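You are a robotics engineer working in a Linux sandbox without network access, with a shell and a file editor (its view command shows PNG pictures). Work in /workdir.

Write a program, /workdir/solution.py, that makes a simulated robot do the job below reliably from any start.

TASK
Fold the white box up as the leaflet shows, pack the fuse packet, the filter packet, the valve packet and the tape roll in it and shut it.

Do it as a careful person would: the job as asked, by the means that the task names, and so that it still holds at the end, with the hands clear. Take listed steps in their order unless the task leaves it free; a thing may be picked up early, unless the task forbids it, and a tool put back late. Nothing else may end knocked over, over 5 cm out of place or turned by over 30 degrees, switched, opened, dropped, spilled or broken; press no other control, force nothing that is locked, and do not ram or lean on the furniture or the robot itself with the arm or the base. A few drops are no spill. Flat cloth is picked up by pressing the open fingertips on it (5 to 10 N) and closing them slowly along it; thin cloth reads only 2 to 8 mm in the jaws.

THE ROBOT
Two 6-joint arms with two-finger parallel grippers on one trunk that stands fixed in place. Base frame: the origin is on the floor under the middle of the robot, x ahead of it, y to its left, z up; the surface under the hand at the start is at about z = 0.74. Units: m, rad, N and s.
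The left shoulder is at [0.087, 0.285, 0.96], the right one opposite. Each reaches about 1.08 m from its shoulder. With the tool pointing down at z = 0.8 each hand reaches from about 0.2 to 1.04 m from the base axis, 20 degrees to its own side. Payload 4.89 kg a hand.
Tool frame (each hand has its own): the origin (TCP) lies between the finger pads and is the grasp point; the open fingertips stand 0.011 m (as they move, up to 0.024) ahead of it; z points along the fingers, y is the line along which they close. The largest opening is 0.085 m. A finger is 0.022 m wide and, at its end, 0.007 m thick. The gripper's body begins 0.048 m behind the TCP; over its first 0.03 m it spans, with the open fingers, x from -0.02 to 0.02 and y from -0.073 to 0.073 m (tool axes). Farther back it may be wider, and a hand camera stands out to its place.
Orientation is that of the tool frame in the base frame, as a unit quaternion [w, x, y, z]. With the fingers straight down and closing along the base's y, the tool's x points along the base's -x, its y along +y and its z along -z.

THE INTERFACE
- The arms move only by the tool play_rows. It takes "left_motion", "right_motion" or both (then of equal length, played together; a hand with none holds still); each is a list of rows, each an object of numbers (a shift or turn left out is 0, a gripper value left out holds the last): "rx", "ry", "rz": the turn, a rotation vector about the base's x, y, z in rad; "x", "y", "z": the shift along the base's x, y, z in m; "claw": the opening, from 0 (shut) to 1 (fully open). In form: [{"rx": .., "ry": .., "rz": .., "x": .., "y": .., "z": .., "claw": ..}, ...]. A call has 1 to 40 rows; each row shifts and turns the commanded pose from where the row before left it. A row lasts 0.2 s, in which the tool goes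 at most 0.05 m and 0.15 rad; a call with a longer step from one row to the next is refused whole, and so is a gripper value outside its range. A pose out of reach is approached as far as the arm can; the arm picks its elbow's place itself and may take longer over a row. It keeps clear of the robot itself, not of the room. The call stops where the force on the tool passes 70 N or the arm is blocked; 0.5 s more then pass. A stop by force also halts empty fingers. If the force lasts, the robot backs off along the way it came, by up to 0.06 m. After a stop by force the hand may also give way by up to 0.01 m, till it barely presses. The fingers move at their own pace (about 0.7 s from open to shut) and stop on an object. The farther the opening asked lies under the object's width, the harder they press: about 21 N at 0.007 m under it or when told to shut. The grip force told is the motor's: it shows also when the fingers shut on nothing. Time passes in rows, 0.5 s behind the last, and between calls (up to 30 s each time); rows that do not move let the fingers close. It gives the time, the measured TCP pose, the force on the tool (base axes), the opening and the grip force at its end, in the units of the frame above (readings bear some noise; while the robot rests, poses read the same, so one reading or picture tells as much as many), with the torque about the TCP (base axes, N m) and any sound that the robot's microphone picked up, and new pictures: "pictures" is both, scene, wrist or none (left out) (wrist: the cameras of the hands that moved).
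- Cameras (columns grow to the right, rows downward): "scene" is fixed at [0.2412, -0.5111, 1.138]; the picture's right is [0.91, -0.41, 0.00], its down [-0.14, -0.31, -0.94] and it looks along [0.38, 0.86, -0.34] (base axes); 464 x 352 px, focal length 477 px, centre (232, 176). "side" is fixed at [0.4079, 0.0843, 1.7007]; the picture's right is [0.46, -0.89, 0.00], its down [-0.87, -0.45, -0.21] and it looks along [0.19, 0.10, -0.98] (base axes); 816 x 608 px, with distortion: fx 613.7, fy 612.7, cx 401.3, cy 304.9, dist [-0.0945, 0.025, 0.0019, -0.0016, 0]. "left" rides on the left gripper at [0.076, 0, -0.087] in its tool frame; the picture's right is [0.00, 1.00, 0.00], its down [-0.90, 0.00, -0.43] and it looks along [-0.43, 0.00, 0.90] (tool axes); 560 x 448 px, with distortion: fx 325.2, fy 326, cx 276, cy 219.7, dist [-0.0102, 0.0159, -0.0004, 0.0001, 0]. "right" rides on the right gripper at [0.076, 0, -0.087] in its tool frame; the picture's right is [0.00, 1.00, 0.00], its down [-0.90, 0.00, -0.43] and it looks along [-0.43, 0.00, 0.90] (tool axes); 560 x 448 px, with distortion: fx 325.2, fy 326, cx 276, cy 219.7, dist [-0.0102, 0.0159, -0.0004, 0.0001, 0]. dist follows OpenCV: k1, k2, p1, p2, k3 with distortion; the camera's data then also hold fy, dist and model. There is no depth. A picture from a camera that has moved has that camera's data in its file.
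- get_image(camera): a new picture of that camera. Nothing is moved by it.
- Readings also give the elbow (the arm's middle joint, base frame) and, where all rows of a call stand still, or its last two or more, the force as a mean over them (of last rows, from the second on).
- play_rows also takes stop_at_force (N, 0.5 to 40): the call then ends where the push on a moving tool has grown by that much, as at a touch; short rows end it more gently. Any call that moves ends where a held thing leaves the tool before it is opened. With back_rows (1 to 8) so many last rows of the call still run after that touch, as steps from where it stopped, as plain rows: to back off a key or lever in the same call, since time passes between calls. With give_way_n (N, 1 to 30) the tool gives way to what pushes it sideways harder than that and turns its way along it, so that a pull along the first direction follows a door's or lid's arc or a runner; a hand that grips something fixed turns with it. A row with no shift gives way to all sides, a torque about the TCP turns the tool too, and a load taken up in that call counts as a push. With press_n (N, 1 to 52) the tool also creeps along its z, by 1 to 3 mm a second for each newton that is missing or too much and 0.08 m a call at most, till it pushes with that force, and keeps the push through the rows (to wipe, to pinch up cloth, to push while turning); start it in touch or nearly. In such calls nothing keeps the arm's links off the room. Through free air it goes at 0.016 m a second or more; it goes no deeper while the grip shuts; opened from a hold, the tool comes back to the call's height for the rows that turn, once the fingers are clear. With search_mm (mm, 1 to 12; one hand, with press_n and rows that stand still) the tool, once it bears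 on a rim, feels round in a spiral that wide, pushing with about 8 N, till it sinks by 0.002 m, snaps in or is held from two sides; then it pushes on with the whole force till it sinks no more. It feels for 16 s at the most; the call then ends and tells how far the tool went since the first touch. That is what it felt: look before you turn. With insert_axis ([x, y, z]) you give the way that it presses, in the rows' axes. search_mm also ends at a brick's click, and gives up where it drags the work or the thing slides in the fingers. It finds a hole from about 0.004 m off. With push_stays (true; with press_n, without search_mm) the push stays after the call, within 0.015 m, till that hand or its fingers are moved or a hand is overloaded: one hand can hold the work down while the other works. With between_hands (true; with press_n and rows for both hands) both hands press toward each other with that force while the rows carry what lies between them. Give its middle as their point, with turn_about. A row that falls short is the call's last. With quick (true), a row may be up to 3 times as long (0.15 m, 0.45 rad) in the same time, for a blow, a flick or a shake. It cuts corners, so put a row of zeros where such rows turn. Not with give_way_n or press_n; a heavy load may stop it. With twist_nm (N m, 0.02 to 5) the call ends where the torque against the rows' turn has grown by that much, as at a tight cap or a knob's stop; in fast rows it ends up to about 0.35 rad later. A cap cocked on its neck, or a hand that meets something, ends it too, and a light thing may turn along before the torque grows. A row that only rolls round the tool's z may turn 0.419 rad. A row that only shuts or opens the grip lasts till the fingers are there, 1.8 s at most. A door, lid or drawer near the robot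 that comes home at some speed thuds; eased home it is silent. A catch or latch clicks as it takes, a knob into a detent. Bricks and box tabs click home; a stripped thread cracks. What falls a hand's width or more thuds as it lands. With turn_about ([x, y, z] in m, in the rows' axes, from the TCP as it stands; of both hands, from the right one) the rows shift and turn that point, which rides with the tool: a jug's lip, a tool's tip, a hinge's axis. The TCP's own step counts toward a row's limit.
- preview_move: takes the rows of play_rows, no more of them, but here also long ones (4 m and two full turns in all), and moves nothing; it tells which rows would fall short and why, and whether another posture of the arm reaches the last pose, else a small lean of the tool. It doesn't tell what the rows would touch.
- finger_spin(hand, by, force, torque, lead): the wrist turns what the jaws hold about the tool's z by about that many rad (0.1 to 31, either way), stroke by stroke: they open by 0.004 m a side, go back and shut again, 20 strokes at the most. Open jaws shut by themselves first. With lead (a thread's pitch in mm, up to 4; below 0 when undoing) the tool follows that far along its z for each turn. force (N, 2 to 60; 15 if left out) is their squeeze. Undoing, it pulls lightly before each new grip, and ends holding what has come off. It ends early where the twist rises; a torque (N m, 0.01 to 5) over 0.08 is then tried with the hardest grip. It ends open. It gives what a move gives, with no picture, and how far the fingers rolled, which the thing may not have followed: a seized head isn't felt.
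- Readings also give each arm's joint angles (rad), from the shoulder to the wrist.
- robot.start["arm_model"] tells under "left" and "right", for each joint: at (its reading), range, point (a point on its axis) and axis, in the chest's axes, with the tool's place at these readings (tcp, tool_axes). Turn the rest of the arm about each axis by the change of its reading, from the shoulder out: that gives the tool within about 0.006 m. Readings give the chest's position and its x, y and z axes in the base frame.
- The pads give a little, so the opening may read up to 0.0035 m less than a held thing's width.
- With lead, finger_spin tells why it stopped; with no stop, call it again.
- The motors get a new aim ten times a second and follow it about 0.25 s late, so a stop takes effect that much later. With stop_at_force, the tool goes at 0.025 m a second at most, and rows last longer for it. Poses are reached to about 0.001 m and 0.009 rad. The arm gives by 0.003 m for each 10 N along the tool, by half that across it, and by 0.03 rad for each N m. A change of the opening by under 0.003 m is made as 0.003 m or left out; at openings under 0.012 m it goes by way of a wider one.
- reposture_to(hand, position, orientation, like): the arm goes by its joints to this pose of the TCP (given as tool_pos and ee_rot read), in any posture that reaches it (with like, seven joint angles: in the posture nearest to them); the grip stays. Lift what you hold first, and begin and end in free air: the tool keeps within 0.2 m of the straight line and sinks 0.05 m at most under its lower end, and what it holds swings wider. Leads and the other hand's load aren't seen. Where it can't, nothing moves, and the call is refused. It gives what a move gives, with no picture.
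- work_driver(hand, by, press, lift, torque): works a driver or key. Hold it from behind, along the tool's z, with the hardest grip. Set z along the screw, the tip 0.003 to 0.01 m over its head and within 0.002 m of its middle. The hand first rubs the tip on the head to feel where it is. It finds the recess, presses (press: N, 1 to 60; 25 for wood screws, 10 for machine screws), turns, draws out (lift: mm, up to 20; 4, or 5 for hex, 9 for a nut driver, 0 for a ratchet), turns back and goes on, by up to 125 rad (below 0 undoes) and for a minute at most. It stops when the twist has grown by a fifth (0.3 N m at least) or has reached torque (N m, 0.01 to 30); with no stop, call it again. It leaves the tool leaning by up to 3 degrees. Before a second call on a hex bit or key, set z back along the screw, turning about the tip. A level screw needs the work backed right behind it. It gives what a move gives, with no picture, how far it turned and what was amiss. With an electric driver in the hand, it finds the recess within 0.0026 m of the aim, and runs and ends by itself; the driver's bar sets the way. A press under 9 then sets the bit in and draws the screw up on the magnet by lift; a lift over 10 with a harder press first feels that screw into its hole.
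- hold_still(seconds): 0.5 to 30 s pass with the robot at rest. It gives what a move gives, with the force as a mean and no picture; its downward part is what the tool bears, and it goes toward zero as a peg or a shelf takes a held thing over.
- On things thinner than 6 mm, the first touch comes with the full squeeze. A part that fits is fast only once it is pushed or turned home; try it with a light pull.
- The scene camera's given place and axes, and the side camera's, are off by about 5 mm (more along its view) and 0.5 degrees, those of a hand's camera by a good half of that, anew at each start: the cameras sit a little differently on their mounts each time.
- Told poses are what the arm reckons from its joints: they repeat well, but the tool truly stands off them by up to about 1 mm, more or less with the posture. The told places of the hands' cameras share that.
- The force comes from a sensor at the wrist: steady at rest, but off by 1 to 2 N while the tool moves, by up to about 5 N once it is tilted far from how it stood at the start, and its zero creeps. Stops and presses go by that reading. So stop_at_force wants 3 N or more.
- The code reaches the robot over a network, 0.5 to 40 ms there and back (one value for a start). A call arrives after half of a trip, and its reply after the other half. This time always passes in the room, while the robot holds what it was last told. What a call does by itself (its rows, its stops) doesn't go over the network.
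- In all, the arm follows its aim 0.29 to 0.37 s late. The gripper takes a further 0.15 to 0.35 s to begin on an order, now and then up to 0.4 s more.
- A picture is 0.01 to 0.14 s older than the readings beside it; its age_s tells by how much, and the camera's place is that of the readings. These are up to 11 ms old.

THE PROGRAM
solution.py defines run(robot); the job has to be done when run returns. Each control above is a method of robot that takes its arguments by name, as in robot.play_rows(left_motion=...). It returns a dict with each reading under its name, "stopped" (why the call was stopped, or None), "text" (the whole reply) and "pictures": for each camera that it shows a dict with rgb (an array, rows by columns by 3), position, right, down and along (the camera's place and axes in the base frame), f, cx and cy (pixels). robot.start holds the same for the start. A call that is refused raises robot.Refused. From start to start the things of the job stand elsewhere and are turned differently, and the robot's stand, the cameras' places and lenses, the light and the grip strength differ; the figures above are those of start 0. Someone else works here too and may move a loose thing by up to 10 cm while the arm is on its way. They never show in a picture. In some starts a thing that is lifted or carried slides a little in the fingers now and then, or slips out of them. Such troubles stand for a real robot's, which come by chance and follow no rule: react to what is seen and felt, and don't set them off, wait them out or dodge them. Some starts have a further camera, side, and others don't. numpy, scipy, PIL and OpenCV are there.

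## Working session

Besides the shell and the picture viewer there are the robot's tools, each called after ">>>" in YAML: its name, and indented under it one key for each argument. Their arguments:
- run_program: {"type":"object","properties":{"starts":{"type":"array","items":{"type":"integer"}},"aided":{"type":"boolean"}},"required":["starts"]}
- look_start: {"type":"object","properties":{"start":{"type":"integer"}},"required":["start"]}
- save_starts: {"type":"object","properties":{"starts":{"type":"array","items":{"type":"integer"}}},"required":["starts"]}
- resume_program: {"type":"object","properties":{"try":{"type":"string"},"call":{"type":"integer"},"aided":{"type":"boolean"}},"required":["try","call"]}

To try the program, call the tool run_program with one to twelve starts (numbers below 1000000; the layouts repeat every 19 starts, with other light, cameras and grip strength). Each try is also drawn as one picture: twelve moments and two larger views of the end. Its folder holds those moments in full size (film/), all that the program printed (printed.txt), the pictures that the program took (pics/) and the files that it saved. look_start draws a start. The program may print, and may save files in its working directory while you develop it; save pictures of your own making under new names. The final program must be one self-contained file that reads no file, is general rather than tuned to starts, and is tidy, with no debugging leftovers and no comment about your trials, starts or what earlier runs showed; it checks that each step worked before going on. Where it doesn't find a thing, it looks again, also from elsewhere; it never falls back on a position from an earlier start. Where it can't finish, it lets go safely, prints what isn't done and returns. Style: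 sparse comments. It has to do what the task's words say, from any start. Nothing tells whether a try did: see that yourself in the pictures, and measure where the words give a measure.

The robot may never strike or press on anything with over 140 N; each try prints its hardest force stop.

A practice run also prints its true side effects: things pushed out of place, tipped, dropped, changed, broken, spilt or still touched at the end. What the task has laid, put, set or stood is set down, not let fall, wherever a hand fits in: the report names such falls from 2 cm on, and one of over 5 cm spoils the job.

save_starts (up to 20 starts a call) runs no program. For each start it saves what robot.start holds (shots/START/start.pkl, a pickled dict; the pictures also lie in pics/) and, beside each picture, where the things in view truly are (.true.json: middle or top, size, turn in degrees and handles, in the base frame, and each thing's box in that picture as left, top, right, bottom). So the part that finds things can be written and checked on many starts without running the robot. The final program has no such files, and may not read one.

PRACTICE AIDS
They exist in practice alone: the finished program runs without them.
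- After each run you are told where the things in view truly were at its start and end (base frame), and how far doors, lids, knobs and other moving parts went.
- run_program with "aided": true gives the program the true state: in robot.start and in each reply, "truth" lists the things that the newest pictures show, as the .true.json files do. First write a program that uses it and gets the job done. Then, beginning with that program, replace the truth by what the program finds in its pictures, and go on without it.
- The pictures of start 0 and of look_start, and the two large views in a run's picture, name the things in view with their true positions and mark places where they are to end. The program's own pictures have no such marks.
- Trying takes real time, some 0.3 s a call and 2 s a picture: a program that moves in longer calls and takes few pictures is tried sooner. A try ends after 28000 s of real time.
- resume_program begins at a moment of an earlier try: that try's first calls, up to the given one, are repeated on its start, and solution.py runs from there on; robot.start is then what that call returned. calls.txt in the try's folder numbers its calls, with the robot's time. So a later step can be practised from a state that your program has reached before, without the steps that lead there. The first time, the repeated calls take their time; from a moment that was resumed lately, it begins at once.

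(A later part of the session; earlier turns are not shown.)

>>> run_program:
  starts: [4,6,9,11,15]
  aided: true

```text
start 4: the program ran to its end; ended at 487 s after 213 calls; force stops 0; side effects: none; picture: runs/053_start4/film.png
truly, at the start (base frame, m): white box middle [0.652, -0.004, 0.741], turned -31.0 degrees; fuse packet middle [0.827, 0.084, 0.751], turned 60.0 degrees; white box inside top [0.653, -0.003, 0.743], turned -31.0 degrees; filter packet middle [0.637, 0.329, 0.749], turned -10.0 degrees; valve packet middle [0.829, -0.042, 0.749], turned 56.0 degrees; tape roll middle [0.788, 0.168, 0.751], turned 56.0 degrees; white box inner wall middle [0.57, -0.141, 0.741], turned to -0.0 degrees (shut 90.0, open 0.0); white box wall top middle [0.584, -0.118, 0.741], turned to -0.0 degrees (shut 90.0, open 0.0); white box front wall middle [0.598, -0.095, 0.741], turned to -0.0 degrees (shut 90.0, open 0.0); white box left front ear middle [0.498, -0.037, 0.742], turned to -0.0 degrees (shut 90.0, open 0.0); white box right front ear middle [0.696, -0.156, 0.741], turned to -0.0 degrees (shut 90.0, open 0.0); white box left lid wing middle [0.67, 0.23, 0.741], turned to 0.0 degrees (shut 90.0, open 0.0); white box left back ear middle [0.608, 0.146, 0.741], turned to 0.0 degrees (shut 90.0, open 0.0); white box left side middle [0.553, 0.055, 0.741], turned to 0.0 degrees (shut 90.0, open 0.0); white box right side middle [0.752, -0.064, 0.741], turned to 0.0 degrees (shut 90.0, open 0.0); white box lid middle [0.759, 0.173, 0.741], turned to 0.0 degrees (shut 90.0, open 0.0)
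truly, at the end (base frame, m): white box middle [0.538, 0.016, 0.741], turned 0.0 degrees; fuse packet middle [0.458, -0.345, 0.748], turned 0.0 degrees; white box inside top [0.538, 0.017, 0.743], turned 0.0 degrees; filter packet middle [0.537, -0.346, 0.749], turned 0.0 degrees; valve packet middle [0.455, -0.27, 0.749], turned 0.0 degrees; tape roll middle [0.535, -0.271, 0.748], turned 58.0 degrees; white box wall top middle [0.538, -0.063, 0.791], turned to 72.6 degrees (shut 90.0, open 0.0); white box inner wall middle [0.538, -0.057, 0.768], turned to 100.0 degrees (shut 90.0, open 0.0); white box front wall middle [0.539, -0.066, 0.766], turned to 89.1 degrees (shut 90.0, open 0.0); white box right front ear middle [0.601, -0.062, 0.766], turned to 89.6 degrees (shut 90.0, open 0.0); white box left front ear middle [0.476, -0.063, 0.766], turned to 89.6 degrees (shut 90.0, open 0.0); white box lid flap middle [0.536, 0.318, 0.742], turned to 0.0 degrees (shut 90.0, open 0.0); white box lid middle [0.537, 0.222, 0.741], turned to -0.0 degrees (shut 90.0, open 0.0); white box right side middle [0.63, 0.016, 0.766], turned to 89.8 degrees (shut 90.0, open 0.0); white box left side middle [0.446, 0.015, 0.766], turned to 89.7 degrees (shut 90.0, open 0.0); white box left lid wing middle [0.431, 0.224, 0.742], turned to 0.0 degrees (shut 90.0, open 0.0)
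truly, parts that move: white box inner wall turns from 90 (shut) to 0 (open) degrees: -0 at the start, -0 to 100 on the way, 100 at the end; white box wall top turns from 90 (shut) to 0 (open) degrees: -0 at the start, -0 to 143.4 on the way, 72.6 at the end; white box front wall turns from 90 (shut) to 0 (open) degrees: -0 at the start, -0 to 89.1 on the way, 89.1 at the end; white box left front ear turns from 90 (shut) to 0 (open) degrees: -0 at the start, -46.6 to 148.4 on the way, 89.6 at the end; white box right front ear turns from 90 (shut) to 0 (open) degrees: -0 at the start, -53.1 to 153.9 on the way, 89.6 at the end; white box left lid wing turns from 90 (shut) to 0 (open) degrees: 0 at the start, 0 to 0 on the way, 0 at the end; white box left back ear turns from 90 (shut) to 0 (open) degrees: 0 at the start, -47 to 160.6 on the way, 93.6 at the end; white box left side turns from 90 (shut) to 0 (open) degrees: 0 at the start, 0 to 153.4 on the way, 89.7 at the end
#0 survey [0] t=0
   (651.9,-5.4,-30.9) true(652,-4,-31) edge 386.0 {'l': 0.0, 'r': 0.0}
#1 clear_goods [4] t=10
#2 square_blank [51] t=105
  see[72] (535.5,18.5,0.3) true(536,20,0) sup 0.79x548
   (535.5,18.5,0.3) true(536,20,0) edge 386.0 {'l': np.float64(-0.6), 'r': np.float64(-0.2)}
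#3 fold_sides [72] t=158
  see[81] (539.3,19.3,0.6) true(540,21,0) fs=90/90 ffe=-26/-24 fbe=-27 ns=89/89 nfe=-22/-20 nbe=-19 sup 0.88x627
#4 fold_ears [81] t=190
  see[95] (538.8,21.0,0.5) true(539,23,0) fs=86/86 ffe=85/84 ns=86/87 nfe=83/81 sup 0.93x540
  see[109] (538.2,20.7,0.4) true(539,22,0) fs=86 fbe=91/92 ns=83/85 nbe=95/94 sup 0.87x398
#5 fold_inner_wall [109] t=275
  see[121] (536.9,22.7,0.3) true(537,25,0) rim=0/78 inn=84/4 sup 0.84x477
#6 lock_front_wall [121] t=310
  [139] stopped in row 3 (right hand): the held thing left the tool; the commanded pose is now the measured one
  see[156] (537.4,18.8,0.4) true(537,21,0) fro=53/51 inn=100/38 sup 0.72x493
  [169] stopped in row 3 (right hand): the held thing left the tool; the commanded pose is now the measured one
  see[185] (538.0,14.3,0.6) true(537,16,0) fro=90/89 inn=100/94 sup 0.83x484
  see[213] (539.2,14.0,0.9) true(538,16,0) fro=95/89 sup 0.73x539
STOPPED it did not take after several tries

start 6: the program ran to its end; ended at 768 s after 301 calls; force stops 0; side effects: none; picture: runs/053_start6/film.png
truly, at the start (base frame, m): white box middle [0.524, -0.029, 0.741], turned -23.0 degrees; fuse packet middle [0.586, 0.353, 0.748], turned 39.0 degrees; white box inside top [0.525, -0.028, 0.743], turned -23.0 degrees; filter packet middle [0.681, 0.156, 0.752], turned 141.0 degrees; valve packet middle [0.717, 0.05, 0.751], turned -140.0 degrees; tape roll middle [0.759, -0.066, 0.748], turned 35.0 degrees; white box lid flap middle [0.642, 0.249, 0.741], turned to 0.0 degrees (shut 90.0, open 0.0); heater bar middle [0.708, -0.26, 0.746], turned 0.0 degrees; drip tray middle [0.708, -0.305, 0.747], turned 0.0 degrees; white box lid middle [0.605, 0.16, 0.741], turned to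 -0.0 degrees (shut 90.0, open 0.0); white box right front ear middle [0.589, -0.173, 0.741], turned to -0.0 degrees (shut 90.0, open 0.0); white box left lid wing middle [0.509, 0.204, 0.741], turned to 0.0 degrees (shut 90.0, open 0.0); box leaflet middle [0.874, 0.206, 0.873], turned -94.0 degrees; oblong gasket middle [0.708, -0.365, 0.746], turned 0.0 degrees; white box right lid wing middle [0.703, 0.122, 0.741], turned to 0.0 degrees (shut 90.0, open 0.0); white box right side middle [0.631, -0.075, 0.741], turned to -0.0 degrees (shut 90.0, open 0.0)
truly, at the end (base frame, m): white box middle [0.477, -0.063, 0.741], turned -4.0 degrees; fuse packet middle [0.446, -0.027, 0.751], turned 87.0 degrees; white box inside top [0.477, -0.062, 0.743], turned -4.0 degrees; filter packet middle [0.512, -0.032, 0.752], turned -94.0 degrees; valve packet middle [0.443, -0.09, 0.752], turned -94.0 degrees; tape roll middle [0.508, -0.094, 0.751], turned 120.0 degrees; white box wall top middle [0.471, -0.142, 0.79], turned to 76.9 degrees (shut 90.0, open 0.0); white box inner wall middle [0.471, -0.138, 0.767], turned to 102.1 degrees (shut 90.0, open 0.0); white box front wall middle [0.471, -0.145, 0.766], turned to 89.6 degrees (shut 90.0, open 0.0); white box lid middle [0.477, -0.056, 0.787], turned to 94.4 degrees (shut 90.0, open 0.0); white box lid flap middle [0.472, -0.133, 0.765], turned to 85.3 degrees (shut 90.0, open 0.0); white box left front ear middle [0.409, -0.137, 0.765], turned to 89.6 degrees (shut 90.0, open 0.0); white box right front ear middle [0.533, -0.146, 0.765], turned to 89.6 degrees (shut 90.0, open 0.0); white box left lid wing middle [0.392, -0.052, 0.768], turned to 93.1 degrees (shut 90.0, open 0.0); white box right lid wing middle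 [0.562, -0.065, 0.768], turned to 95.4 degrees (shut 90.0, open 0.0); white box left side middle [0.386, -0.056, 0.766], turned to 90.5 degrees (shut 90.0, open 0.0)
truly, parts that move: white box lid flap turns from 90 (shut) to 0 (open) degrees: 0 at the start, 0 to 110.2 on the way, 85.3 at the end; white box lid turns from 90 (shut) to 0 (open) degrees: -0 at the start, -0.2 to 94.4 on the way, 94.4 at the end; white box right front ear turns from 90 (shut) to 0 (open) degrees: -0 at the start, -55.1 to 158.6 on the way, 89.6 at the end; white box left lid wing turns from 90 (shut) to 0 (open) degrees: 0 at the start, 0 to 158.1 on the way, 93.1 at the end; white box right lid wing turns from 90 (shut) to 0 (open) degrees: 0 at the start, 0 to 161.4 on the way, 95.4 at the end; white box right side turns from 90 (shut) to 0 (open) degrees: -0 at the start, -0 to 155.9 on the way, 90.5 at the end; white box right back ear turns from 90 (shut) to 0 (open) degrees: -0 at the start, -55.4 to 156.6 on the way, 89.4 at the end; white box back wall turns from 90 (shut) to 0 (open) degrees: -0 at the start, -0.4 to 91.1 on the way, 87.5 at the end
#0 survey [0] t=0
   (523.4,-31.2,-22.8) true(524,-29,-23) edge 286.0 {'l': 0.0, 'r': 0.0}
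#1 clear_goods [4] t=11
#2 square_blank [51] t=106
  see[72] (435.9,19.1,0.3) true(436,21,0) sup 0.81x562
   (435.9,19.1,0.3) true(436,21,0) edge 286.0 {'l': np.float64(0.4), 'r': np.float64(0.0)}
#3 fold_sides [72] t=156
  see[81] (436.9,19.3,1.2) true(437,21,1) fs=90/90 ffe=-26/-25 fbe=-28 ns=90/90 nfe=-28/-26 nbe=-29 sup 0.89x666
#4 fold_ears [81] t=188
  see[95] (434.6,21.5,-0.3) true(435,23,-1) fs=90/90 ffe=88/87 ns=89/89 nfe=82/80 sup 0.94x599
  see[109] (433.7,21.1,-0.4) true(435,22,-1) fs=86 fbe=91/91 ns=84/85 nbe=94/94 sup 0.87x423
#5 fold_inner_wall [109] t=274
  see[121] (432.5,23.0,-0.4) true(433,24,-1) inn=86/82 sup 0.88x585
#6 lock_front_wall [121] t=309
  [148] heard: click, click
  see[153] (432.8,-48.4,0.4) true(433,-47,0) fro=96/90 sup 0.78x576
  see[154] (432.8,-48.6,0.4) true(433,-47,0) sup 0.90x521
#7 crease_lid [154] t=376
  see[163] (477.8,-53.1,-4.0) true(478,-52,-4) fw=76 nw=29/28 sup 0.89x375
  see[175] (477.4,-55.2,-3.7) true(477,-53,-4) fw=95/96 nw=30 sup 0.88x507
  see[187] (476.5,-54.8,-3.6) true(476,-53,-4) fw=95/96 nw=93/93 sup 0.90x525
  see[199] (474.8,-57.3,-3.6) true(474,-57,-4) fla=62/61 sup 0.87x480
#8 raise_back_wall [199] t=518
  see[216] (474.3,-57.9,-3.7) true(474,-58,-4) bac=44 lid=-0/3 sup 0.76x501
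#9 pack [216] t=565
  see[263] (474.7,-57.5,-3.7) true(474,-58,-4) bac=45 lid=-1/3 sup 0.73x501
#10 shut [263] t=665
  see[286] (475.6,-62.4,-3.8) true(475,-63,-4) bac=89 lid=82/94 fla=71/86 sup 0.68x376
  see[301] (476.2,-63.6,-4.1) true(477,-63,-4) bac=89 lid=86/94 fla=78/85 sup 0.85x416
DONE 768.2

start 9: the program ran to its end; ended at 803 s after 311 calls; force stops 0; side effects: none; picture: runs/053_start9/film.png
truly, at the start (base frame, m): white box middle [0.398, 0.204, 0.741], turned -34.0 degrees; fuse packet middle [0.681, 0.279, 0.748], turned -76.0 degrees; white box inside top [0.399, 0.205, 0.743], turned -34.0 degrees; filter packet middle [0.669, 0.49, 0.749], turned 125.0 degrees; valve packet middle [0.683, 0.389, 0.749], turned -176.0 degrees; tape roll middle [0.644, 0.166, 0.748], turned 123.0 degrees; white box right front ear middle [0.434, 0.05, 0.741], turned to -0.0 degrees (shut 90.0, open 0.0); white box right side middle [0.494, 0.139, 0.741], turned to 0.0 degrees (shut 90.0, open 0.0); white box front wall middle [0.339, 0.116, 0.741], turned to -0.0 degrees (shut 90.0, open 0.0); white box wall top middle [0.324, 0.093, 0.741], turned to -0.0 degrees (shut 90.0, open 0.0); white box inner wall middle [0.309, 0.071, 0.741], turned to 0.0 degrees (shut 90.0, open 0.0); white box right back ear middle [0.552, 0.227, 0.741], turned to 0.0 degrees (shut 90.0, open 0.0); white box left lid wing middle [0.427, 0.436, 0.741], turned to 0.0 degrees (shut 90.0, open 0.0); white box left back ear middle [0.36, 0.355, 0.741], turned to 0.0 degrees (shut 90.0, open 0.0); white box back wall middle [0.457, 0.292, 0.741], turned to -0.0 degrees (shut 90.0, open 0.0); white box lid middle [0.513, 0.375, 0.741], turned to 0.0 degrees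 (shut 90.0, open 0.0)
truly, at the end (base frame, m): white box middle [0.513, -0.062, 0.741], turned 2.0 degrees; fuse packet middle [0.478, -0.026, 0.751], turned 92.0 degrees; white box inside top [0.513, -0.061, 0.743], turned 2.0 degrees; filter packet middle [0.544, -0.025, 0.752], turned -88.0 degrees; valve packet middle [0.482, -0.09, 0.752], turned -88.0 degrees; tape roll middle [0.548, -0.088, 0.751], turned -148.0 degrees; white box wall top middle [0.516, -0.141, 0.79], turned to 78.7 degrees (shut 90.0, open 0.0); white box inner wall middle [0.516, -0.137, 0.767], turned to 100.3 degrees (shut 90.0, open 0.0); white box lid middle [0.513, -0.055, 0.787], turned to 94.1 degrees (shut 90.0, open 0.0); white box front wall middle [0.516, -0.144, 0.766], turned to 89.5 degrees (shut 90.0, open 0.0); white box lid flap middle [0.516, -0.133, 0.765], turned to 85.6 degrees (shut 90.0, open 0.0); white box left front ear middle [0.454, -0.143, 0.765], turned to 89.6 degrees (shut 90.0, open 0.0); white box right front ear middle [0.578, -0.138, 0.765], turned to 89.6 degrees (shut 90.0, open 0.0); white box left lid wing middle [0.427, -0.061, 0.769], turned to 94.5 degrees (shut 90.0, open 0.0); white box right lid wing middle [0.596, -0.055, 0.769], turned to 102.0 degrees (shut 90.0, open 0.0); white box left side middle [0.422, -0.066, 0.766], turned to 90.8 degrees (shut 90.0, open 0.0)
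truly, parts that move: white box right front ear turns from 90 (shut) to 0 (open) degrees: -0 at the start, -78.8 to 157.9 on the way, 89.6 at the end; white box right side turns from 90 (shut) to 0 (open) degrees: 0 at the start, 0 to 163.3 on the way, 90.9 at the end; white box front wall turns from 90 (shut) to 0 (open) degrees: -0 at the start, -0 to 90.6 on the way, 89.5 at the end; white box wall top turns from 90 (shut) to 0 (open) degrees: -0 at the start, -0 to 81.2 on the way, 78.7 at the end; white box inner wall turns from 90 (shut) to 0 (open) degrees: 0 at the start, 0 to 150.8 on the way, 100.3 at the end; white box right back ear turns from 90 (shut) to 0 (open) degrees: 0 at the start, -78.8 to 156.7 on the way, 89.5 at the end; white box left lid wing turns from 90 (shut) to 0 (open) degrees: 0 at the start, 0 to 160.3 on the way, 94.5 at the end; white box left back ear turns from 90 (shut) to 0 (open) degrees: 0 at the start, -68 to 159.4 on the way, 89.5 at the end
#0 survey [0] t=0
   (398.2,204.6,-33.7) true(398,204,-34) edge 238.0 {'l': 0.0, 'r': 0.0}
#1 clear_goods [4] t=12
#2 square_blank [49] t=110
  see[78] (388.4,20.5,-0.3) true(389,20,0) sup 0.78x547
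   (388.4,20.5,-0.3) true(389,20,0) edge 238.0 {'l': np.float64(0.2), 'r': np.float64(-0.1)}
#3 fold_sides [78] t=178
  see[87] (487.1,23.0,-0.7) true(488,23,0) fs=96 ffe=-44 fbe=-60 ns=43/44 nfe=-1/0 nbe=-0/0 sup 0.93x457
  see[99] (485.7,24.7,-0.7) true(486,24,0) fs=96/96 ffe=-44/-43 fbe=-42 ns=92/92 nfe=-38/-37 nbe=-46 sup 0.89x628
#4 fold_ears [99] t=252
  see[113] (483.8,26.5,-1.7) true(485,26,-1) fs=88/88 ffe=87/86 ns=85/87 nfe=81/80 sup 0.92x572
  see[127] (484.2,25.8,-1.7) true(484,25,-1) fs=88/88 fbe=90/92 ns=86 nbe=91/93 sup 0.83x398
#5 fold_inner_wall [127] t=340
  see[139] (481.9,28.8,-1.7) true(483,28,-1) inn=84/82 sup 0.85x533
#6 lock_front_wall [139] t=375
  [156] stopped in row 5 (right hand): the held thing left the tool; the commanded pose is now the measured one
  [169] heard: click, click
  see[174] (481.7,-48.8,-0.2) true(482,-49,0) fro=88/90 sup 0.87x504
  see[175] (481.7,-49.0,-0.2) true(482,-49,0) sup 0.88x501
#7 crease_lid [175] t=444
  see[184] (509.4,-51.2,1.8) true(511,-52,2) fw=102/102 nw=18/17 sup 0.81x428
  see[196] (511.9,-51.2,2.7) true(512,-52,3) fw=102/102 nw=94/95 sup 0.85x519
  see[208] (511.0,-53.2,2.6) true(511,-55,3) fla=62/61 sup 0.84x450
#8 raise_back_wall [208] t=546
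  see[225] (510.7,-53.2,2.6) true(511,-55,3) bac=42 lid=-1/0 sup 0.70x484
#9 pack [225] t=593
  see[272] (510.9,-53.4,2.7) true(511,-55,3) bac=44 lid=-3/0 sup 0.71x522
#10 shut [272] t=695
  see[296] (509.8,-58.8,2.1) true(512,-60,2) bac=89 lid=70/94 fla=73/86 sup 0.59x382
  see[311] (512.6,-60.8,2.0) true(513,-62,2) bac=89 lid=94/94 fla=59/86 sup 0.79x342
DONE 802.9

start 11: the program ran to its end; ended at 703 s after 287 calls; force stops 0; side effects: spare fuses broken; spare filters broken; picture: runs/053_start11/film.png
truly, at the start (base frame, m): white box middle [0.609, 0.02, 0.741], turned 1.0 degrees; fuse packet middle [0.706, 0.408, 0.748], turned 111.0 degrees; white box inside top [0.608, 0.022, 0.743], turned 1.0 degrees; filter packet middle [0.801, 0.136, 0.749], turned -169.0 degrees; valve packet middle [0.747, -0.086, 0.752], turned 115.0 degrees; tape roll middle [0.82, -0.071, 0.748], turned 18.0 degrees; white box inner wall middle [0.612, -0.14, 0.741], turned to 0.0 degrees (shut 90.0, open 0.0); white box lid flap middle [0.602, 0.322, 0.741], turned to 0.0 degrees (shut 90.0, open 0.0); white box wall top middle [0.611, -0.113, 0.741], turned to 0.0 degrees (shut 90.0, open 0.0); white box front wall middle [0.611, -0.086, 0.741], turned to -0.0 degrees (shut 90.0, open 0.0); white box right lid wing middle [0.71, 0.231, 0.741], turned to 0.0 degrees (shut 90.0, open 0.0); white box left front ear middle [0.495, -0.09, 0.741], turned to -0.0 degrees (shut 90.0, open 0.0); white box lid middle [0.604, 0.226, 0.741], turned to 0.0 degrees (shut 90.0, open 0.0); white box right front ear middle [0.726, -0.085, 0.741], turned to -0.0 degrees (shut 90.0, open 0.0); white box left lid wing middle [0.499, 0.227, 0.741], turned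 to 0.0 degrees (shut 90.0, open 0.0); heater bar middle [0.808, -0.26, 0.746], turned 0.0 degrees
truly, at the end (base frame, m): white box middle [0.541, -0.059, 0.741], turned 0.0 degrees; fuse packet middle [0.508, -0.026, 0.751], turned -89.0 degrees; white box inside top [0.541, -0.058, 0.743], turned 0.0 degrees; filter packet middle [0.575, -0.026, 0.752], turned -89.0 degrees; valve packet middle [0.51, -0.09, 0.752], turned -89.0 degrees; tape roll middle [0.576, -0.087, 0.751], turned 116.0 degrees; white box wall top middle [0.542, -0.138, 0.79], turned to 77.9 degrees (shut 90.0, open 0.0); white box inner wall middle [0.542, -0.134, 0.767], turned to 101.1 degrees (shut 90.0, open 0.0); white box front wall middle [0.542, -0.141, 0.766], turned to 89.6 degrees (shut 90.0, open 0.0); white box lid middle [0.541, -0.052, 0.787], turned to 94.1 degrees (shut 90.0, open 0.0); white box lid flap middle [0.542, -0.13, 0.766], turned to 85.7 degrees (shut 90.0, open 0.0); white box left front ear middle [0.48, -0.138, 0.765], turned to 89.6 degrees (shut 90.0, open 0.0); white box right front ear middle [0.604, -0.137, 0.765], turned to 89.6 degrees (shut 90.0, open 0.0); white box left lid wing middle [0.456, -0.056, 0.769], turned to 95.0 degrees (shut 90.0, open 0.0); white box right lid wing middle [0.626, -0.054, 0.769], turned to 94.8 degrees (shut 90.0, open 0.0); white box left side middle [0.45, -0.06, 0.766], turned to 90.5 degrees (shut 90.0, open 0.0)
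truly, parts that move: white box inner wall turns from 90 (shut) to 0 (open) degrees: 0 at the start, 0 to 150.4 on the way, 101.1 at the end; white box lid flap turns from 90 (shut) to 0 (open) degrees: 0 at the start, 0 to 110.7 on the way, 85.7 at the end; white box wall top turns from 90 (shut) to 0 (open) degrees: 0 at the start, 0 to 80.4 on the way, 77.9 at the end; white box front wall turns from 90 (shut) to 0 (open) degrees: -0 at the start, -0 to 90.7 on the way, 89.6 at the end; white box right lid wing turns from 90 (shut) to 0 (open) degrees: 0 at the start, 0 to 160.7 on the way, 94.8 at the end; white box left front ear turns from 90 (shut) to 0 (open) degrees: -0 at the start, -55.6 to 147.1 on the way, 89.6 at the end; white box lid turns from 90 (shut) to 0 (open) degrees: 0 at the start, -0.2 to 94.1 on the way, 94.1 at the end; white box right front ear turns from 90 (shut) to 0 (open) degrees: -0 at the start, -44.6 to 157.4 on the way, 89.6 at the end
#0 survey [0] t=0
   (609.1,19.2,1.4) true(609,20,1) edge 386.0 {'l': 0.0, 'r': 0.0}
#1 clear_goods [4] t=11
Interrupted: the grip missed the tape roll
  [41] heard: crack
#2 square_blank [58] t=118
  see[79] (536.7,19.7,0.0) true(536,21,0) sup 0.78x518
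   (536.7,19.7,0.0) true(536,21,0) edge 386.0 {'l': np.float64(0.1), 'r': np.float64(0.1)}
#3 fold_sides [79] t=166
  see[88] (538.6,21.5,0.4) true(538,22,0) fs=89/89 ffe=-21/-20 fbe=-22 ns=90/90 nfe=-27/-25 nbe=-28 sup 0.89x601
#4 fold_ears [88] t=198
  see[102] (537.4,23.1,-0.7) true(537,24,-1) fs=86/86 ffe=88/86 ns=87/88 nfe=82/80 sup 0.93x533
  see[116] (537.2,23.1,-0.7) true(537,24,-1) fs=85/85 fbe=92/93 ns=85 nbe=93/92 sup 0.86x415
#5 fold_inner_wall [116] t=282
  see[128] (535.2,25.2,-0.6) true(535,26,-1) inn=85/82 sup 0.84x529
#6 lock_front_wall [128] t=317
  [146] stopped in row 3 (right hand): the held thing left the tool; the commanded pose is now the measured one
  [157] heard: click, click
  see[162] (535.4,-48.6,0.3) true(535,-48,0) fro=90/90 sup 0.89x480
  see[163] (535.6,-48.7,0.3) true(535,-48,0) sup 0.88x479
#7 crease_lid [163] t=385
  see[172] (539.2,-49.2,1.0) true(539,-48,1) fw=94/95 nw=95/95 sup 0.85x491
  see[184] (538.9,-51.7,1.2) true(538,-53,1) fla=62/61 sup 0.86x478
#8 raise_back_wall [184] t=448
  see[201] (538.9,-51.7,1.2) true(538,-53,1) bac=46 lid=-5/0 sup 0.75x514
#9 pack [201] t=495
  [207] heard: crack
  see[248] (539.0,-51.6,1.2) true(538,-53,1) bac=46 lid=-6/0 sup 0.76x521
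#10 shut [248] t=596
  see[272] (538.5,-57.1,0.9) true(539,-58,1) bac=89 lid=81/94 fla=77/86 sup 0.64x375
  see[287] (541.6,-58.6,0.7) true(541,-59,0) bac=89 lid=89/94 fla=81/86 sup 0.94x405
DONE 702.8

start 15: the program ran to its end; ended at 579 s after 228 calls; force stops 0; side effects: none; picture: runs/053_start15/film.png
truly, at the start (base frame, m): white box middle [0.334, 0.198, 0.741], turned -15.0 degrees; fuse packet middle [0.626, 0.466, 0.748], turned 73.0 degrees; white box inside top [0.335, 0.2, 0.743], turned -15.0 degrees; filter packet middle [0.577, 0.285, 0.749], turned 83.0 degrees; valve packet middle [0.57, 0.132, 0.749], turned 140.0 degrees; tape roll middle [0.519, 0.056, 0.748], turned -116.0 degrees; white box lid flap middle [0.412, 0.49, 0.741], turned to 0.0 degrees (shut 90.0, open 0.0); white box lid middle [0.387, 0.397, 0.741], turned to 0.0 degrees (shut 90.0, open 0.0); white box left lid wing middle [0.286, 0.427, 0.741], turned to 0.0 degrees (shut 90.0, open 0.0); white box right lid wing middle [0.49, 0.373, 0.741], turned to 0.0 degrees (shut 90.0, open 0.0); white box right front ear middle [0.418, 0.065, 0.741], turned to -0.0 degrees (shut 90.0, open 0.0); box leaflet middle [0.784, 0.171, 0.873], turned -93.0 degrees; white box right side middle [0.446, 0.168, 0.741], turned to 0.0 degrees (shut 90.0, open 0.0); white box back wall middle [0.361, 0.3, 0.741], turned to -0.0 degrees (shut 90.0, open 0.0); heater bar middle [0.608, -0.16, 0.746], turned 0.0 degrees; white box right back ear middle [0.473, 0.27, 0.741], turned to 0.0 degrees (shut 90.0, open 0.0)
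truly, at the end (base frame, m): white box middle [0.352, -0.074, 0.742], turned 23.0 degrees; fuse packet middle [0.36, -0.347, 0.748], turned 0.0 degrees; white box inside top [0.351, -0.072, 0.743], turned 23.0 degrees; filter packet middle [0.439, -0.346, 0.749], turned 0.0 degrees; valve packet middle [0.363, -0.271, 0.749], turned 179.0 degrees; tape roll middle [0.441, -0.269, 0.748], turned -113.0 degrees; white box wall top middle [0.382, -0.146, 0.79], turned to 78.6 degrees (shut 90.0, open 0.0); white box inner wall middle [0.381, -0.142, 0.767], turned to 100.3 degrees (shut 90.0, open 0.0); white box front wall middle [0.383, -0.149, 0.766], turned to 89.5 degrees (shut 90.0, open 0.0); white box right front ear middle [0.439, -0.122, 0.765], turned to 89.6 degrees (shut 90.0, open 0.0); white box left front ear middle [0.325, -0.17, 0.765], turned to 89.6 degrees (shut 90.0, open 0.0); white box right lid wing middle [0.349, 0.153, 0.76], turned to 95.0 degrees (shut 90.0, open 0.0); white box lid flap middle [0.234, 0.205, 0.742], turned to 0.5 degrees (shut 90.0, open 0.0); white box lid middle [0.271, 0.116, 0.741], turned to 0.1 degrees (shut 90.0, open 0.0); white box left lid wing middle [0.187, 0.084, 0.76], turned to 80.8 degrees (shut 90.0, open 0.0); white box right side middle [0.436, -0.038, 0.766], turned to 90.7 degrees (shut 90.0, open 0.0)
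truly, parts that move: white box lid flap turns from 90 (shut) to 0 (open) degrees: 0 at the start, 0 to 0.5 on the way, 0.5 at the end; white box lid turns from 90 (shut) to 0 (open) degrees: 0 at the start, -0.2 to 1.4 on the way, 0.1 at the end; white box left lid wing turns from 90 (shut) to 0 (open) degrees: 0 at the start, 0 to 96.6 on the way, 80.8 at the end; white box right lid wing turns from 90 (shut) to 0 (open) degrees: 0 at the start, 0 to 160.7 on the way, 95 at the end; white box right front ear turns from 90 (shut) to 0 (open) degrees: -0 at the start, -57.6 to 157.5 on the way, 89.6 at the end; white box right side turns from 90 (shut) to 0 (open) degrees: 0 at the start, 0 to 156.6 on the way, 90.7 at the end; white box back wall turns from 90 (shut) to 0 (open) degrees: -0 at the start, -0.7 to 1.2 on the way, -0.1 at the end; white box right back ear turns from 90 (shut) to 0 (open) degrees: 0 at the start, -58 to 159.4 on the way, 91.9 at the end
#0 survey [0] t=0
   (333.7,198.3,-14.9) true(334,198,-15) edge 190.0 {'l': 0.0, 'r': 0.0}
#1 clear_goods [4] t=11
#2 square_blank [51] t=109
  see[80] (387.5,20.5,-0.5) true(388,21,0) sup 0.80x559
   (387.5,20.5,-0.5) true(388,21,0) edge 190.0 {'l': np.float64(0.0), 'r': np.float64(0.2)}
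#3 fold_sides [80] t=177
  see[89] (389.1,20.4,-0.1) true(389,21,0) fs=90/91 ffe=-28/-26 fbe=-26 ns=90/91 nfe=-29/-27 nbe=-23 sup 0.89x677
#4 fold_ears [89] t=210
  see[103] (387.8,22.5,-1.1) true(388,22,-1) fs=87/87 ffe=88/86 ns=86/87 nfe=82/80 sup 0.94x584
  see[117] (388.1,22.6,-1.2) true(388,22,-1) fs=86/86 fbe=93/93 ns=86 nbe=92/92 sup 0.88x458
#5 fold_inner_wall [117] t=297
  see[129] (386.1,25.0,-1.1) true(386,25,-1) inn=148/84 sup 0.86x550
#6 lock_front_wall [129] t=332
  [146] stopped in row 5 (right hand): the held thing left the tool; the commanded pose is now the measured one
  [148] stopped in row 3 (right hand): the held thing left the tool; the commanded pose is now the measured one
  see[164] (385.1,28.9,-1.4) true(385,29,-1) fro=55/52 rim=78/38 inn=100/84 sup 0.78x570
  [176] stopped in row 3 (right hand): the held thing left the tool; the commanded pose is now the measured one
  [188] heard: click, click
  see[193] (386.7,-47.7,-0.1) true(387,-47,0) fro=89/90 sup 0.88x520
  see[194] (386.9,-47.7,-0.1) true(387,-47,0) sup 0.88x531
#7 crease_lid [194] t=457
  see[203] (377.4,-65.1,13.7) true(378,-65,14) fw=24/25 nw=36 sup 0.86x369
  see[212] (353.3,-71.8,22.8) true(353,-72,23) fw=42/42 nw=80 sup 0.80x374
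  see[224] (352.2,-73.5,22.8) true(352,-74,23) fw=95/95 nw=79/81 sup 0.79x511
  [225] left hand out of reach, approached as far as the arm can: row 10 (row 10: the arm would meet the robot's body; short by 0.01 m and 0.14 rad)
Interrupted: out of reach
  see[226] (352.2,-73.6,22.8) true(352,-74,23) fw=94/95 nw=79/81 sup 0.80x505
  [227] left hand out of reach, approached as far as the arm can: row 10 (row 10: the arm would meet the robot's body; short by 0.01 m and 0.14 rad)
Interrupted: out of reach
  see[228] (352.4,-73.9,22.9) true(352,-74,23) fw=95/95 nw=79/81 sup 0.77x504
STOPPED it did not take after several tries
```

```bash
cd /workdir && sed -n '36,44p;203,209p' runs/053_start11/moves.txt | cut -c1-200; echo; for s in 4 6 9 11 15; do echo $s; grep "grip take" runs/053_start$s/moves.txt | sed 's/F\[[^]]*\]//g' | awk '{printf "%s ", $0; print ""}' | grep -o " o[0-9.]*" | paste - - | tr '\n' ';'; echo; done; ls runs/053_start11; head -c 600 runs/053_start11/calls.txt
```

```text
36 72.4 reach_for fetch L[-152.1  314.4  330.1] F[ 0.5  0.6 -0.2] o85.3 R[-175.1 -636.4  360. ] F[-0.9 -0.2  0.4] o52.7
37 76.0 look sight L[196.  112.7 100. ] F[-0.2  0.7 -0.7] o85.3 R[-174.9 -636.4  359.7] F[ 0.3 -0.2 -0.4] o52.7
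38 77.5 take fetch L[194.5 111.3  68.3] F[-0.5  0.5  0.1] o58.3 R[-174.8 -636.3  359.7] F[-0.2  0.2 -0.2] o52.7
39 78.8 take fetch L[194.4 111.4  25.7] F[0.3 0.2 1. ] o58.3 R[-174.8 -636.3  359.7] F[ 0.1  0.1 -0.3] o52.7
40 80.4 take fetch L[194.1 111.2   3.3] F[0.2 1.2 0.1] o58.3 R[-174.8 -636.3  359.7] F[-0.2  0.1 -0.3] o52.7
41 82.5 grip take L[194.3 111.1   3.8] F[0.2 1.1 1.5] o34.4 R[-174.8 -636.3  359.7] F[ 0.   0.2 -0.2] o52.7 heard: crack
42 83.5 rise set_down L[194.4 111.   31.6] F[ 0.3  0.4 -0.8] o34.1 R[-174.7 -636.3  359.7] F[ 0.1  0.1 -0.3] o52.7
43 88.9 set_down park L[ -82.1 -362.9   31.7] F[-0.1  0.2  0.1] o34.1 R[-174.9 -636.4  359.8] F[-0.7  0.   0.6] o52.7
44 89.7 set_down park L[ -82.  -362.9   25.6] F[-0.2  0.2  0.3] o34.1 R[-174.6 -636.1  359.8] F[-0.6 -0.2  0.6] o52.7
203 510.1 look sight L[-81.6 382.7 329.1] F[-0.1  1.2  0.7] o85.3 R[ -89.3 -290.8  100.1] F[-0.3 -0.5  0.3] o85.3
204 511.6 take fetch L[-81.6 382.7 329.1] F[-0.8  1.3  0.4] o85.3 R[ -86.2 -292.1   68.2] F[-0.1 -0.7  0.2] o53.3
205 512.8 take fetch L[-81.6 382.7 329.2] F[-0.5  1.1  0.5] o85.3 R[ -86.7 -291.6   25.4] F[-0.2 -1.   0.6] o53.3
206 514.4 take fetch L[-81.7 382.7 329.2] F[-0.6  1.4  0.7] o85.3 R[ -86.7 -291.6    3.1] F[ 0.  -0.6  0.8] o53.3
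207 516.3 grip take L[-81.6 382.7 329.1] F[-0.6  1.4  0.3] o85.3 R[ -86.7 -291.6    3.2] F[-0.2 -0.6  1.2] o30.4 heard: crack
208 517.3 rise set_down L[-81.6 382.7 329.1] F[-0.2  1.1  0.3] o85.3 R[ -86.6 -291.6   31.4] F[ 0.  -0.7  0. ] o30.4
209 522.0 set_down stow L[-81.5 382.9 329.1] F[0.2 0.7 0.2] o85.3 R[-33.3  34.2  63.4] F[ 0.  -1.1  0.3] o30.4

4
 o85.2	 o34.0; o33.1	 o43.9; o43.2	 o43.9; o37.9	 o43.9;
6
 o85.3	 o43.2; o35.6	 o53.3; o39.3	 o53.3; o34.3	 o53.3; o85.3	 o34.3; o85.3	 o39.3; o85.3	 o35.1; o85.3	 o43.2;
9
 o42.2	 o85.1; o34.6	 o85.1; o35.5	 o85.1; o39.0	 o85.1; o84.8	 o34.6; o84.8	 o39.0; o84.8	 o35.2; o84.8	 o42.2;
11
 o85.3	 o33.5; o85.3	 o0.0; o85.3	 o42.5; o34.4	 o52.7; o31.6	 o52.7; o85.3	 o30.4; o85.3	 o34.1; o85.3	 o33.5; o85.3	 o41.2;
15
 o85.1	 o40.9; o85.1	 o35.3; o37.0	 o45.9; o32.7	 o45.9;
calls.txt
film
film.png
moves.txt
pics
printed.txt
see102.json
see116.json
see128.json
see162.json
see163.json
see172.json
see184.json
see201.json
see248.json
see272.json
see287.json
see79.json
see88.json
solution.py
steps.json
1 1.3 s play_rows
2 3.5 s play_rows
3 6.2 s play_rows
4 10.8 s play_rows
5 16.0 s play_rows
6 21.2 s play_rows
7 22.7 s play_rows
8 23.9 s play_rows
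9 25.6 s play_rows
10 27.0 s play_rows
11 28.1 s play_rows
12 31.9 s play_rows
13 32.7 s play_rows
14 34.4 s play_rows
15 35.4 s play_rows
16 36.8 s play_rows
17 40.3 s play_rows
18 41.8 s play_rows
19 43.0 s play_rows
20 44.7 s play_rows
21 46.3 s play_rows
22 48.8 s play_rows
23 51.2 s play_rows
24 52.9 s play_rows
25 54.4 s play_rows
26 55.6 s play_rows
27 57.3 s play_rows
28 59.3 s play_rows
29 60.4 s play_rows
30 63.8 s play_rows
31 64.6 s pl
```

```bash
cd /workdir && for x in "6 154 162" "9 78 86" "9 175 183" "15 194 202" "11 163 171"; do set -- $x; echo "== $1"; awk -v a=$2 -v b=$3 '$1>a && $1<=b' runs/053_start$1/moves.txt | sed 's/ o0.0//g; s/fold again//; s/  */ /g' | cut -c1-170; done
```

```text
== 6
155 379.5 hover fold L[146.3 217.5 89.7] F[ 0.4 -0.8 0.4] R[-145.1 217.7 88.6] F[0.1 0. 0.3]
156 381.3 L[146.4 217.5 7.3] F[-0.2 -0.9 -0.3] R[-145.3 217.3 7.5] F[-0.4 -0.1 0.8]
157 382.6 L[146.8 217.7 -0.2] F[ 0.3 -0.1 2.1] R[-145. 217.6 0.1] F[-0.6 -0.5 3.3]
158 388.2 L[ 97.6 217.6 27.9] F[ 2.6 -0.9 1. ] R[-97.6 217.3 28.1] F[-3.8 -0.7 3.5]
159 392.4 L[ 68.5 218.2 6.8] F[ 0.4 -0.6 1.8] R[-67.3 216.9 6.6] F[-0.4 0.1 1.4]
160 398.9 wait fold L[ 68.3 218.3 6.7] F[ 0.2 -0.8 1.8] R[-67.2 216.8 6.6] F[-0.2 -0.1 1.4]
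161 401.8 L[139.6 218. 23.1] F[-0.8 -0.2 0. ] R[-138.8 216. 23.4] F[0. 0.2 0.6]
162 403.2 rise inspect L[140. 218.9 99. ] F[-0.8 -0.4 -0.6] R[-138.5 216.4 99.4] F[-0.4 -0.1 -0.2]
== 9
79 182.2 hover fold L[158.3 -0.3 88.9] F[-0.1 0.2 -0.5] R[-159.1 0.1 90. ] F[ 0.1 -0.4 -0.6]
80 184.0 L[158.5 -0. 7.9] F[0. 0.6 0.4] R[-158.7 0.4 8.3] F[-0.3 -0.2 0. ]
81 185.3 L[158.7 -0. -0. ] F[-0.1 1.5 2.4] R[-159.4 -0.3 -0.1] F[ 0.1 -0.2 1. ]
82 191.3 L[102.2 0.3 34.9] F[ 3.8 -0.3 0.4] R[-103.6 -0.6 37.5] F[-6.6 -1.8 3.2]
83 195.6 L[76. 0.3 24.9] F[16.8 2.4 38.5] R[-70.2 -0.4 10.2] F[-13.4 -0.8 1.8]
84 202.1 wait fold L[73.3 0.4 19. ] F[14.4 1.4 24.7] R[-69.9 -0.5 9.8] F[-13.6 -1.1 1.7]
85 205.4 L[149.1 0.9 29.2] F[-1.7 0.1 2.8] R[-149.9 -1. 29.4] F[-0.2 -0.3 -0.5]
86 206.6 rise inspect L[149.1 0.7 99.4] F[ 0. 0.4 -0.6] R[-150.4 -1.1 100. ] F[-0.5 -0.3 -0.7]
== 9
176 448.1 hover fold L[145.4 216.5 89.7] F[-0.5 0.6 -0.3] R[-146.4 217.7 89.9] F[-0.2 -0.2 -0.3]
177 449.9 L[145.6 217.5 6.8] F[-0.1 0. -0.3] R[-145.9 217.5 7.5] F[ 0. 0.1 -0.2]
178 451.2 L[145.1 217. -0.3] F[-1.4 0.4 3. ] R[-146. 217.7 -0.4] F[-0.3 -0.3 1.8]
179 456.8 L[ 97.3 216.9 27.8] F[3.9 0.5 1.7] R[-98.5 217. 27.2] F[-4.6 -0.3 -0.9]
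180 461.1 L[ 69.8 217.2 9.7] F[5.9 1.2 8.6] R[-68.4 217.3 9. ] F[-2.5 -0.8 2.7]
181 467.6 wait fold L[ 69.7 217.2 9.8] F[5.5 0.4 8.6] R[-68.3 217.3 8.9] F[-2.8 -1. 3.1]
182 470.4 L[139. 216.8 23.1] F[-0.6 -0.1 -0.2] R[-139.5 217.2 23.6] F[ 0.2 0.2 -0.6]
183 471.9 rise inspect L[138.6 217.1 99. ] F[-0.3 -0.4 -0.8] R[-139.5 216.9 99.7] F[-0.3 -0.2 -0.7]
== 15
195 460.7 hover fold L[147. 217.2 89.7] F[0.8 0.4 0.5] R[-146.1 217.2 90.4] F[0. 0.4 0.1]
196 462.6 L[146.6 217.5 8.1] F[ 0.3 -0.3 0.8] R[-146.1 217.7 8.3] F[-0.2 0.7 0.6]
197 463.8 L[146.5 217.2 -0.3] F[ 0.7 -0.4 0.6] R[-146.1 217.7 0.1] F[0.3 0.8 0.4]
198 469.5 L[ 97.5 216.7 28.3] F[ 1.2 -0.7 1.5] R[-97.1 217.3 28.7] F[-0.1 0.9 -0.3]
199 473.8 L[ 68.1 217.5 7.8] F[ 1.7 -1.9 2.4] R[-67.8 217. 7.8] F[0.5 0.2 0.2]
200 480.3 wait fold L[ 68.3 217.5 7.3] F[ 1.3 -1.4 1.9] R[-67.7 217. 7.9] F[0.4 0.3 0.3]
201 483.2 L[140.5 217.4 24.3] F[ 1.6 -0.4 -0.4] R[-139.8 216.2 23.8] F[0.9 0.6 0.2]
202 484.7 rise inspect L[139.8 217.5 100. ] F[ 1.1 -0.5 -0.7] R[-139.8 216.5 100.5] F[0.3 0.7 0.1]
== 11
164 389.0 hover fold L[145.9 217.3 90.5] F[-1.3 0.8 0.7] R[-146. 217. 89.7] F[-0.6 -1.1 0.5]
165 390.8 L[146. 217.2 8.6] F[-0.2 1.4 1. ] R[-145.9 217. 7.9] F[-0.7 -0.3 -0.1]
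166 392.1 L[146. 217.3 -0.1] F[-0.2 1.1 1.3] R[-145.9 217.2 -0.2] F[-0.7 -0.7 2.1]
167 397.7 L[ 98.7 217.8 29.7] F[4.4 2.2 1.7] R[-98.2 216.7 28.1] F[-5. 0.2 0.8]
168 402.0 L[ 70. 217.6 9.8] F[4.5 0.7 5. ] R[-69.3 216.6 8.5] F[-6.6 -1.7 5.3]
169 408.5 wait fold L[ 69.9 217.5 9.7] F[4. 0.8 4.6] R[-69.2 216.6 8.5] F[-6.2 -1.5 5.5]
170 411.3 L[140. 217.5 24.3] F[-0.1 1.7 0.3] R[-139.4 216.2 23.6] F[ 0.2 -0.2 1. ]
171 412.7 rise inspect L[139.4 217.4 100.2] F[-0.3 1.6 -0.4] R[-139.5 215.9 100.2] F[-0.2 -0.7 -0.3]
```

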